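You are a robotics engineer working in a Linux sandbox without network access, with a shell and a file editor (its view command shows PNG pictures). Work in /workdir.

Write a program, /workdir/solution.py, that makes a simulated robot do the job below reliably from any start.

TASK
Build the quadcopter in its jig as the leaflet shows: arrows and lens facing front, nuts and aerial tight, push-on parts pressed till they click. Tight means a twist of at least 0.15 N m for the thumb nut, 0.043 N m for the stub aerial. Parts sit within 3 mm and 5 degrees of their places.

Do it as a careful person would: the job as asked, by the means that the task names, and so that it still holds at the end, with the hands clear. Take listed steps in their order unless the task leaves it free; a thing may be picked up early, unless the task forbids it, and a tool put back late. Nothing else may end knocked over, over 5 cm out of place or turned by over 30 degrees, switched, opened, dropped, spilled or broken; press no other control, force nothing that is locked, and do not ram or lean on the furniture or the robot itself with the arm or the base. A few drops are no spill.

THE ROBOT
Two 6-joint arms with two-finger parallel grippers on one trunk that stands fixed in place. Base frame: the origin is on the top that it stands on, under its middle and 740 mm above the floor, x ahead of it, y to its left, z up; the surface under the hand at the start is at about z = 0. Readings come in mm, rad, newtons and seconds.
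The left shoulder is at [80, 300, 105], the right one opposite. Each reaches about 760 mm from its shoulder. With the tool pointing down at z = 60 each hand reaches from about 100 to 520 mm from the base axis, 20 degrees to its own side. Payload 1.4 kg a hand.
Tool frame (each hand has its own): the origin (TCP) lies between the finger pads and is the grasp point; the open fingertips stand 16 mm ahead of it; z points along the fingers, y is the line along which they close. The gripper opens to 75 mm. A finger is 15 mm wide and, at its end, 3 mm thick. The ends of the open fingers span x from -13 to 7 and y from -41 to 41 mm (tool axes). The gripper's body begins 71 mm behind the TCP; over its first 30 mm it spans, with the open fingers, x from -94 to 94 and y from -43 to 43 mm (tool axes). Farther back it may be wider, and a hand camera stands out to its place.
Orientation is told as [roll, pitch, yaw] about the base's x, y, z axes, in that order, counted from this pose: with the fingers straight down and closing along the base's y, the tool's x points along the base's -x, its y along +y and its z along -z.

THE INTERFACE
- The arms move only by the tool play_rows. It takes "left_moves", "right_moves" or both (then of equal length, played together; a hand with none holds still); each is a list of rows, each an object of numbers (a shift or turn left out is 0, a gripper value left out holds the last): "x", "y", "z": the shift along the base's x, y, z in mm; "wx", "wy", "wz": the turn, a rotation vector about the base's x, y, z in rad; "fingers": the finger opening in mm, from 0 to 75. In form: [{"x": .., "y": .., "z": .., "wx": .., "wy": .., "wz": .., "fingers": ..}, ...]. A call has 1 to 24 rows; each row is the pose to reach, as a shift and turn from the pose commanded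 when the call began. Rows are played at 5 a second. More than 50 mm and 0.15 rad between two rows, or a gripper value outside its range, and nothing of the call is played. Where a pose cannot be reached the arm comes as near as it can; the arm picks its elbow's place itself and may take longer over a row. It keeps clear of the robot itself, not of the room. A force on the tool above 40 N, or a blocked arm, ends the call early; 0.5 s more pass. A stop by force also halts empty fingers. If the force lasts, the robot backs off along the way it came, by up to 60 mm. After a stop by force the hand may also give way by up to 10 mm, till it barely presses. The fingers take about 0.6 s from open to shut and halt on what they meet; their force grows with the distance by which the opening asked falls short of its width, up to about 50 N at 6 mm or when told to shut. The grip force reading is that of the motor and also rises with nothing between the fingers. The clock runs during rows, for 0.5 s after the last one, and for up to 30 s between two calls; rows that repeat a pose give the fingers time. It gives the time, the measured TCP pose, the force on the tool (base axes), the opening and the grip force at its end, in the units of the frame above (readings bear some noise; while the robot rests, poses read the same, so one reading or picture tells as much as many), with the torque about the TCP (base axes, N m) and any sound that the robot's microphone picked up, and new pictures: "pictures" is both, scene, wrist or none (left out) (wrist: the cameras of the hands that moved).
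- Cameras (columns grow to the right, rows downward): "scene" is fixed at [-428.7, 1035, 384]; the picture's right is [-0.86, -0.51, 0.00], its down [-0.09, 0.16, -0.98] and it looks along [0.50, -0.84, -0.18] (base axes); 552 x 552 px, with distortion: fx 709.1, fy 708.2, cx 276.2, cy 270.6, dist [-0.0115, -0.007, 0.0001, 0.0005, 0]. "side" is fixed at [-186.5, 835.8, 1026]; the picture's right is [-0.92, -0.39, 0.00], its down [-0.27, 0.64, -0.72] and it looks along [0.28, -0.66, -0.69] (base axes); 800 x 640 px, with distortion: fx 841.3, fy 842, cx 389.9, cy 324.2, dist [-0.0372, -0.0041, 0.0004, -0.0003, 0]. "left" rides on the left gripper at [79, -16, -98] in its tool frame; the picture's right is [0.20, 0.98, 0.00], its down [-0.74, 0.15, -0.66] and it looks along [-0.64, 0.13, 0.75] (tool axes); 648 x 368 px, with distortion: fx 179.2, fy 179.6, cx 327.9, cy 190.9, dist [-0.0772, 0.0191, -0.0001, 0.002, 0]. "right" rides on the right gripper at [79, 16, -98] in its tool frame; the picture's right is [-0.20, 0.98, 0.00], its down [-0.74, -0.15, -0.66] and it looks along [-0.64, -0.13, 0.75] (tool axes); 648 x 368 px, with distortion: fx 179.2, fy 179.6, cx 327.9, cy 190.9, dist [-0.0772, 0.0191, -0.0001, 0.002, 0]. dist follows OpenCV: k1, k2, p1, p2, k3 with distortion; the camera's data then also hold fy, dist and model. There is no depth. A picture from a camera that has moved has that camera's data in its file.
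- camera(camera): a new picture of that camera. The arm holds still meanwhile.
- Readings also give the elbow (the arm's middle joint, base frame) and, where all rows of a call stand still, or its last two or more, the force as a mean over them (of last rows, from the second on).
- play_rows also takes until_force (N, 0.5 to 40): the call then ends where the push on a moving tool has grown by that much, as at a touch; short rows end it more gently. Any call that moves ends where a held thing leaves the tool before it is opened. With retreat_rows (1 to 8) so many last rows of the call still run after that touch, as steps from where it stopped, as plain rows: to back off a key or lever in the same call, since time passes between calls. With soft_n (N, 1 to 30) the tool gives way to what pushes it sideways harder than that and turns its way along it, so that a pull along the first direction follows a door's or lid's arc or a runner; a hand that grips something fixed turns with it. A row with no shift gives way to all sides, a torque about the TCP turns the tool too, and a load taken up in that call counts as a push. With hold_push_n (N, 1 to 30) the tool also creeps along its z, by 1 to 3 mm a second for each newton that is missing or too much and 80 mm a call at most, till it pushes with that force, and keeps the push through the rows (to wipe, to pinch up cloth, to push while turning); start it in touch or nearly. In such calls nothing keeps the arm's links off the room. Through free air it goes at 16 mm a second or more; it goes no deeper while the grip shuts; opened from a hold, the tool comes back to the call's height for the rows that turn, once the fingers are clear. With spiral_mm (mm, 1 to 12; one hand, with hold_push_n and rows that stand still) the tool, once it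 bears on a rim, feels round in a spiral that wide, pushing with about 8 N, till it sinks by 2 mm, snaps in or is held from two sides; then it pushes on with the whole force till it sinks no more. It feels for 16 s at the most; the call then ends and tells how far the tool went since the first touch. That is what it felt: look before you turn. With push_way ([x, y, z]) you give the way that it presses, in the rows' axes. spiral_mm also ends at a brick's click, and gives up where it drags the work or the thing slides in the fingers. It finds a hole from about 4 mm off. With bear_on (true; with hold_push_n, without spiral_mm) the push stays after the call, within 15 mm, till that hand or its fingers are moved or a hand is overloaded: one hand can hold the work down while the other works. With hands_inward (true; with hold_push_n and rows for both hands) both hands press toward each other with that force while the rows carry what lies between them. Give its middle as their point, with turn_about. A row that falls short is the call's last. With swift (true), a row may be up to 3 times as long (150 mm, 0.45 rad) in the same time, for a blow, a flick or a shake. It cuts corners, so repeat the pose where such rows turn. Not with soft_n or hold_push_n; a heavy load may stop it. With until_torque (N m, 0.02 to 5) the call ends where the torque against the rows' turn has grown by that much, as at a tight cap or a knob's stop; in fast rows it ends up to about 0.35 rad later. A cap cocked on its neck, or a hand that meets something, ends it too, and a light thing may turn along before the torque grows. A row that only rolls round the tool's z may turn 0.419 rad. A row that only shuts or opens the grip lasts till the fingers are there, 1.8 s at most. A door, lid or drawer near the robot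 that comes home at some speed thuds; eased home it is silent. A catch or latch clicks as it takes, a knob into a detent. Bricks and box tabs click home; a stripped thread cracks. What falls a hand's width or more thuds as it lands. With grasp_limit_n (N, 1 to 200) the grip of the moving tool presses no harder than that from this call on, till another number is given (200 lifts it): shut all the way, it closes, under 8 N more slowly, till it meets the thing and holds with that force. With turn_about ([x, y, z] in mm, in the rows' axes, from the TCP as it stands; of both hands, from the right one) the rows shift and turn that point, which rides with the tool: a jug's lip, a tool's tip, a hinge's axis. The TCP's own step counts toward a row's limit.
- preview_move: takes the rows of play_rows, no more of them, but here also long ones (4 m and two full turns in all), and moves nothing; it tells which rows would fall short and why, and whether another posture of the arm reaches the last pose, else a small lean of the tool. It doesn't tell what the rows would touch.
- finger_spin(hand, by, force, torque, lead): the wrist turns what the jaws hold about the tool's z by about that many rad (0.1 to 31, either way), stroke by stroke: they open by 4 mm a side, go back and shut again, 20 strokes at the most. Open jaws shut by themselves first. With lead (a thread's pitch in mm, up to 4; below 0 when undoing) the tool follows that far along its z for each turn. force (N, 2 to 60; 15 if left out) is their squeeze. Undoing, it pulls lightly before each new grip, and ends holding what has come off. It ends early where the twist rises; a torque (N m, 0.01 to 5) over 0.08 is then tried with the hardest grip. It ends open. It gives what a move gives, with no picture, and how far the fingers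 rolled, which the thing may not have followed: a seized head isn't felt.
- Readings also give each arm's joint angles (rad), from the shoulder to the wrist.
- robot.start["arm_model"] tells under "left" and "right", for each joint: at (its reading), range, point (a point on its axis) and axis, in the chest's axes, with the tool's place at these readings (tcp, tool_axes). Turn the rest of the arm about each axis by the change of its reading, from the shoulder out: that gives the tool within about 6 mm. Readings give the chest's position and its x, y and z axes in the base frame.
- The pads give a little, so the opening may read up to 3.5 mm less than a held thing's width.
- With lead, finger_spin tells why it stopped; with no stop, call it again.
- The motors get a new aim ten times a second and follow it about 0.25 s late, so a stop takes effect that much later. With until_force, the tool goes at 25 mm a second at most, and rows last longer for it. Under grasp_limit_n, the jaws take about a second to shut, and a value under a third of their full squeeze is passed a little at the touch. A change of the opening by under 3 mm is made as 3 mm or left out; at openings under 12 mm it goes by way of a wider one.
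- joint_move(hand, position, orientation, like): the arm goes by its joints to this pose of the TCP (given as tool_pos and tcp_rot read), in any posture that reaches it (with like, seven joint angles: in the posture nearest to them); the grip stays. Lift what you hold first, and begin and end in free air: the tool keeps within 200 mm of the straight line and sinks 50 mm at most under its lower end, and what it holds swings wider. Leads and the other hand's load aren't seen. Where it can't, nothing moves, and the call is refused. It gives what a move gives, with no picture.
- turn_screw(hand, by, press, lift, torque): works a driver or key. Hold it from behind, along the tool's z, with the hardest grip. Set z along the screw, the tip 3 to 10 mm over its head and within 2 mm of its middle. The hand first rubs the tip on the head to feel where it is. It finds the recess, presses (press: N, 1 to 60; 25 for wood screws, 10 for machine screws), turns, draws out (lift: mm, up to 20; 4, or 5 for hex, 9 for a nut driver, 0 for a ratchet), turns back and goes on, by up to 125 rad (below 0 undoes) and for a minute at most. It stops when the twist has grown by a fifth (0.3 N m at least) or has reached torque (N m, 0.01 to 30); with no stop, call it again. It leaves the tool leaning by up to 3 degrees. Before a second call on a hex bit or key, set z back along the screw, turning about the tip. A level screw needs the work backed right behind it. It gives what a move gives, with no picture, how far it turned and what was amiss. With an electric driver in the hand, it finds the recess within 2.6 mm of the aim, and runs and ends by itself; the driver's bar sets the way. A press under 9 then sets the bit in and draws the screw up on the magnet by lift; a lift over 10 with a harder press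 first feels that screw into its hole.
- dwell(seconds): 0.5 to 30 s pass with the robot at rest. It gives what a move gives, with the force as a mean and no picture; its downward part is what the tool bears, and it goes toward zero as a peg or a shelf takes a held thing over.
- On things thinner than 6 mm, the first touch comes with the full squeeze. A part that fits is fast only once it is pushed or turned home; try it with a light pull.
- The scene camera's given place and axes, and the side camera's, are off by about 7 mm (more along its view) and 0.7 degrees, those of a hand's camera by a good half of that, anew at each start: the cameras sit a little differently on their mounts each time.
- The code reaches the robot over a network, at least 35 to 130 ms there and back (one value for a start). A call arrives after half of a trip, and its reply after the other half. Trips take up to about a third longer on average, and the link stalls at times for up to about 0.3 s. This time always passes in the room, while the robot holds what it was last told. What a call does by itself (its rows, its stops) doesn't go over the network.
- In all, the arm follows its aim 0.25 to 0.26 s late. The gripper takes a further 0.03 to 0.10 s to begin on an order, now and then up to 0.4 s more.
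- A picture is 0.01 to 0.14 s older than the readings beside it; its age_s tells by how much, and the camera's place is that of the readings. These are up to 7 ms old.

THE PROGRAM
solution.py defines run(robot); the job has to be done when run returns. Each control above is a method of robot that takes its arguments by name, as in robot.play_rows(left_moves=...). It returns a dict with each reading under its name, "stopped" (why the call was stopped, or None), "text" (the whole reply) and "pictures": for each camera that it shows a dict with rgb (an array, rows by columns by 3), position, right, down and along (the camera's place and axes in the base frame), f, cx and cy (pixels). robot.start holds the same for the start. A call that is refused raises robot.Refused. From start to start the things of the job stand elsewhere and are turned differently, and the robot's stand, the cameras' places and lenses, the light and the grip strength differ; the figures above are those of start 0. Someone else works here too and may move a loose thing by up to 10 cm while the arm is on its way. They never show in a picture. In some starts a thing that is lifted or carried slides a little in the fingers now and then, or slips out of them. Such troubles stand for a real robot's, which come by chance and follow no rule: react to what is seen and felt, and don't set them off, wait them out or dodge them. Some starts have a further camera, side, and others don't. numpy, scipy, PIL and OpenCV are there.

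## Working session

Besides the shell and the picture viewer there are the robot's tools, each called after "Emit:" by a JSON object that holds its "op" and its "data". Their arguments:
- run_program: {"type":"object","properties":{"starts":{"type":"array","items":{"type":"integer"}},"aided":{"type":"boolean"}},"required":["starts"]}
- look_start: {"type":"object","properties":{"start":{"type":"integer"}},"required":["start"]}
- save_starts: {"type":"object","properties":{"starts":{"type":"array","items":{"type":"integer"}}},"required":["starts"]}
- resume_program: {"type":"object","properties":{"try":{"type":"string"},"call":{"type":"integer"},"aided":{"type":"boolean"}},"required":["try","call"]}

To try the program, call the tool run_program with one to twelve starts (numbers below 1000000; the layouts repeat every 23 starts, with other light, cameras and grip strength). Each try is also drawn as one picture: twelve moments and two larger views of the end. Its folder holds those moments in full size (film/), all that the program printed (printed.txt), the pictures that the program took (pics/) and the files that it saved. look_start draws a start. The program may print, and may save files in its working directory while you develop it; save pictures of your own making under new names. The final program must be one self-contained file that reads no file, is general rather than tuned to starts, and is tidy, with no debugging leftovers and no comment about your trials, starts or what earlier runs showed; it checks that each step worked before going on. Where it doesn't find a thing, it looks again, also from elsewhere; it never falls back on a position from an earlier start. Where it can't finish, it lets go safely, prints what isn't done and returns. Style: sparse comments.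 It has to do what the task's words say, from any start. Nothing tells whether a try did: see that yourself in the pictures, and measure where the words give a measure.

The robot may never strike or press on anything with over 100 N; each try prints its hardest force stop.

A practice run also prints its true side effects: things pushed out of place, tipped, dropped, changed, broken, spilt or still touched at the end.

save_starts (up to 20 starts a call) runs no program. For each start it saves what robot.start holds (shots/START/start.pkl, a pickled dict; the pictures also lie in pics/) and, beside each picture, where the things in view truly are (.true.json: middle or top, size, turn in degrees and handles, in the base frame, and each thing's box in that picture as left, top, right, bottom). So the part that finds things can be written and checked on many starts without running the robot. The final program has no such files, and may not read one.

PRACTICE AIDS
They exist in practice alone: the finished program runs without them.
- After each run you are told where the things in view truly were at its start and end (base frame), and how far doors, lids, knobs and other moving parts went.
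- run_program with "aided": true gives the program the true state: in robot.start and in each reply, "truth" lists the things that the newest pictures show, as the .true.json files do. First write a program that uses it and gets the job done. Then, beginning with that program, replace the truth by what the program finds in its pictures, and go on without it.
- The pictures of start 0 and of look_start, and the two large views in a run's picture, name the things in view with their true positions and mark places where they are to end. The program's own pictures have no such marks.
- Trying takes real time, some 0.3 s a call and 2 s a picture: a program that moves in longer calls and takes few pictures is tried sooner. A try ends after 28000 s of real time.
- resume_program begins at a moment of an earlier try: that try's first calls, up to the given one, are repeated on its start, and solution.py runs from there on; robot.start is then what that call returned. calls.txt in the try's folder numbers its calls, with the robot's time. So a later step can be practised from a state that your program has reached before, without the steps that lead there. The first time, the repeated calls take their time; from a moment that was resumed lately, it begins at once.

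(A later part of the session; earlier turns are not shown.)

```bash
cd /workdir && cmp solution.py /tmp/final056.py && echo same && wc -l solution.py && ls -d runs/056* && ls runs/056_start173 && ls runs/056_start173/film | head -20 && ls runs/056_start173/pics | sort -n | tail -5
```

```text
same
2725 solution.py
runs/056_start173
runs/056_start175
runs/056_start177
runs/056_start179
runs/056_start181
runs/056_start183
runs/056_start184
runs/056_start186
runs/056_start187
runs/056_start189
runs/056_start192
runs/056_start195
calls.txt
film
film.png
pics
printed.txt
solution.py
00_0s.png
01_65s.png
02_124s.png
03_236s.png
04_376s.png
05_573s.png
06_789s.png
07_1083s.png
08_1339s.png
09_1651s.png
10_1934s.png
11_2347s.png
1240_left.png
1242_left.json
1242_left.png
1244_left.json
1244_left.png
```

```bash
cd /workdir && python3 - <<'E'
import glob,os,re
from PIL import Image, ImageDraw
ds=sorted(glob.glob('runs/056_start*'))
ds=[d for d in ds if os.path.isdir(d)]
ims=[]
for d in ds:
    ps=[p for p in glob.glob(d+'/pics/*.png')]
    ps.sort(key=lambda p:int(re.match(r'(\d+)',os.path.basename(p)).group(1)))
    p=ps[-1]
    im=Image.open(p).convert('RGB')
    print(d,os.path.basename(p),im.size)
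    im=im.resize((648,368))
    ImageDraw.Draw(im).text((5,5),d.split('_')[-1]+' '+os.path.basename(p),fill=(255,0,0))
    ims.append(im)
M=Image.new('RGB',(648*3,368*4))
for i,im in enumerate(ims[:12]):
    M.paste(im,((i%3)*648,(i//3)*368))
M.save('/tmp/end056.png')
E
```

```text
runs/056_start173 1244_left.png (648, 368)
runs/056_start175 1149_right.png (648, 368)
runs/056_start177 1036_left.png (648, 368)
runs/056_start179 1361_right.png (648, 368)
runs/056_start181 1239_right.png (648, 368)
runs/056_start183 1192_right.png (648, 368)
runs/056_start184 1583_right.png (648, 368)
runs/056_start186 1093_left.png (648, 368)
runs/056_start187 1241_left.png (648, 368)
runs/056_start189 1321_right.png (648, 368)
runs/056_start192 1133_left.png (648, 368)
runs/056_start195 1279_right.png (648, 368)
```

View /tmp/end056.png

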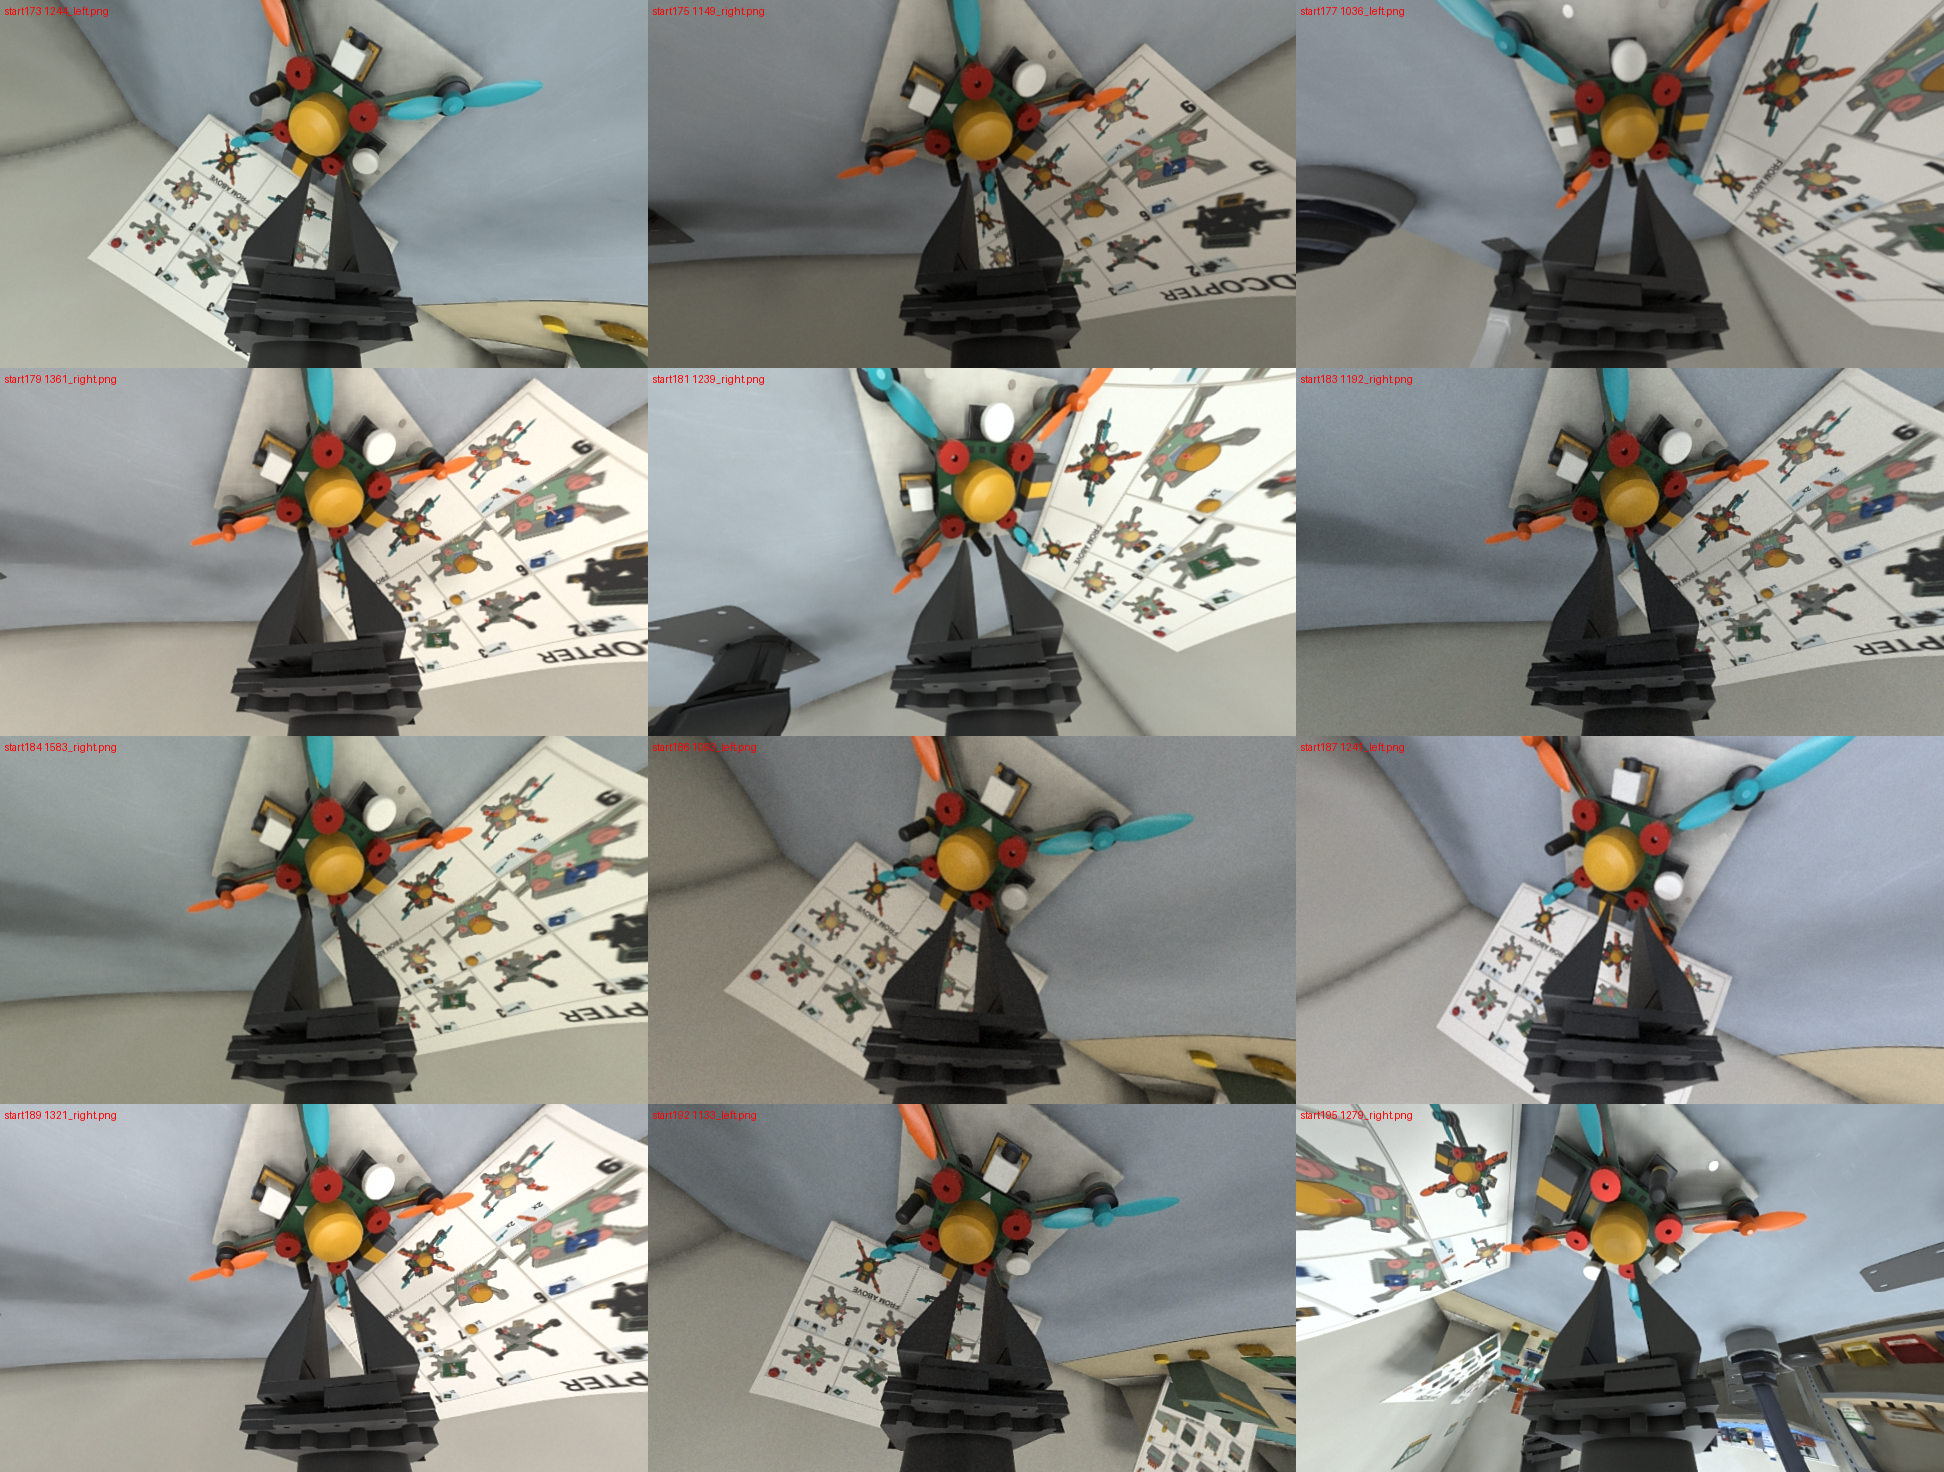

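View /workdir/runs/056_start184/film.png

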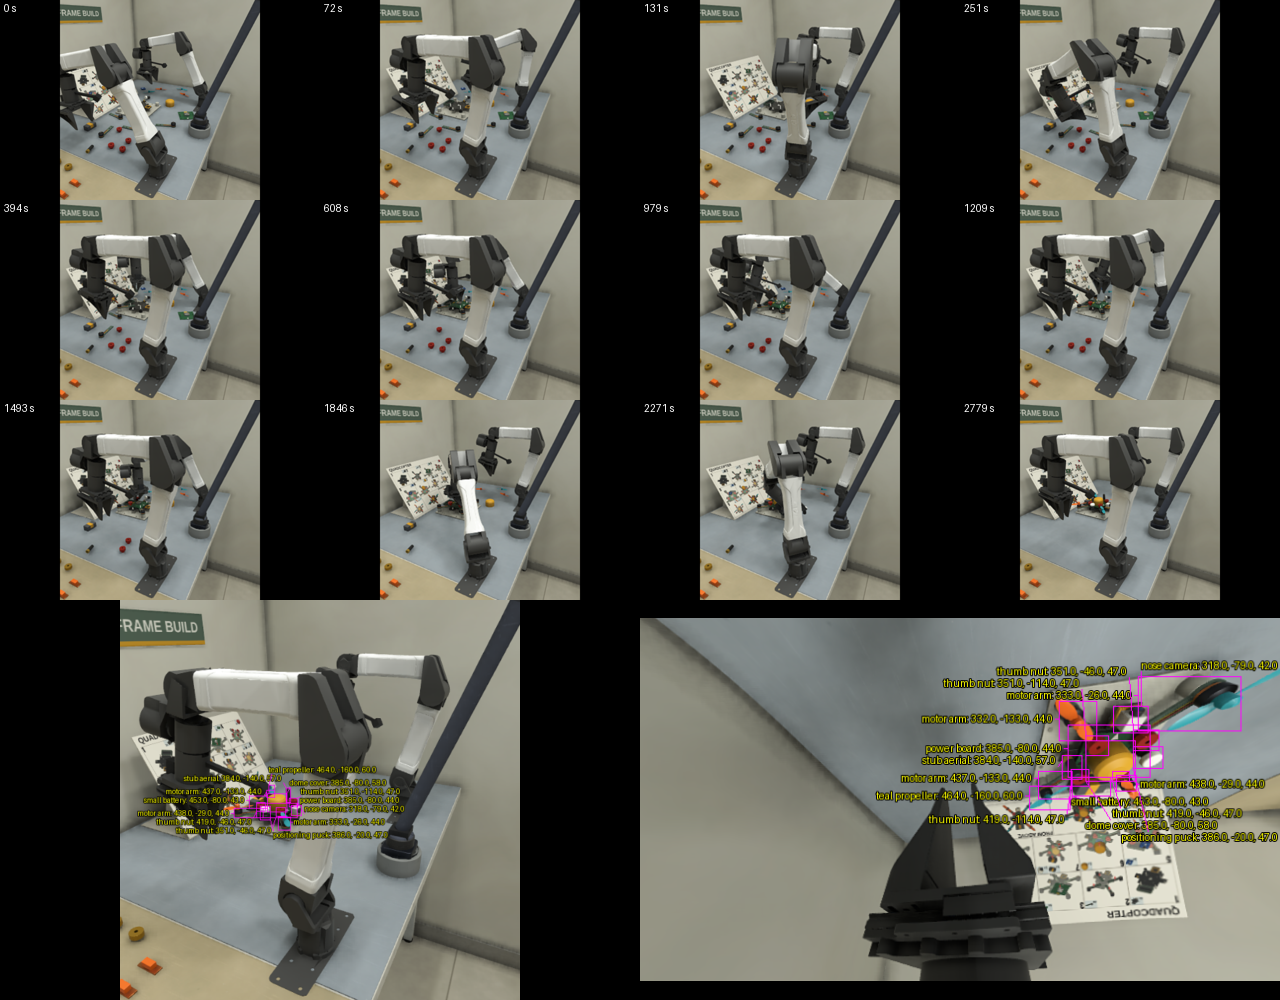

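```bash
cd /workdir && grep -nE "open\(|pickle|imwrite|imread|\.save\(|np\.load|truth|import os|aided" solution.py | head; echo ---; grep -nE "^(import|from) " solution.py; echo ---; grep -cE "^\s*#" solution.py; grep -nEi "#.*(start [0-9]|trial|run [0-9]|earlier run)" solution.py; echo ---; for d in runs/056_start*; do echo "$d: $(tail -n 1 $d/printed.txt)"; cmp -s $d/solution.py solution.py || echo DIFFERENT; done
```

```text
---
2:import collections
3:import contextlib
4:import copy
5:import functools
6:import itertools
8:import cv2
9:import numpy as np
10:from scipy.spatial import ConvexHull
11:from scipy.spatial.transform import Rotation
---
28
---
runs/056_start173: The quadcopter is built.
runs/056_start175: The quadcopter is built.
runs/056_start177: The quadcopter is built.
runs/056_start179: The quadcopter is built.
runs/056_start181: The quadcopter is built.
runs/056_start183: The quadcopter is built.
runs/056_start184: The quadcopter is built.
runs/056_start186: The quadcopter is built.
runs/056_start187: The quadcopter is built.
runs/056_start189: The quadcopter is built.
runs/056_start192: The quadcopter is built.
runs/056_start195: The quadcopter is built.
```

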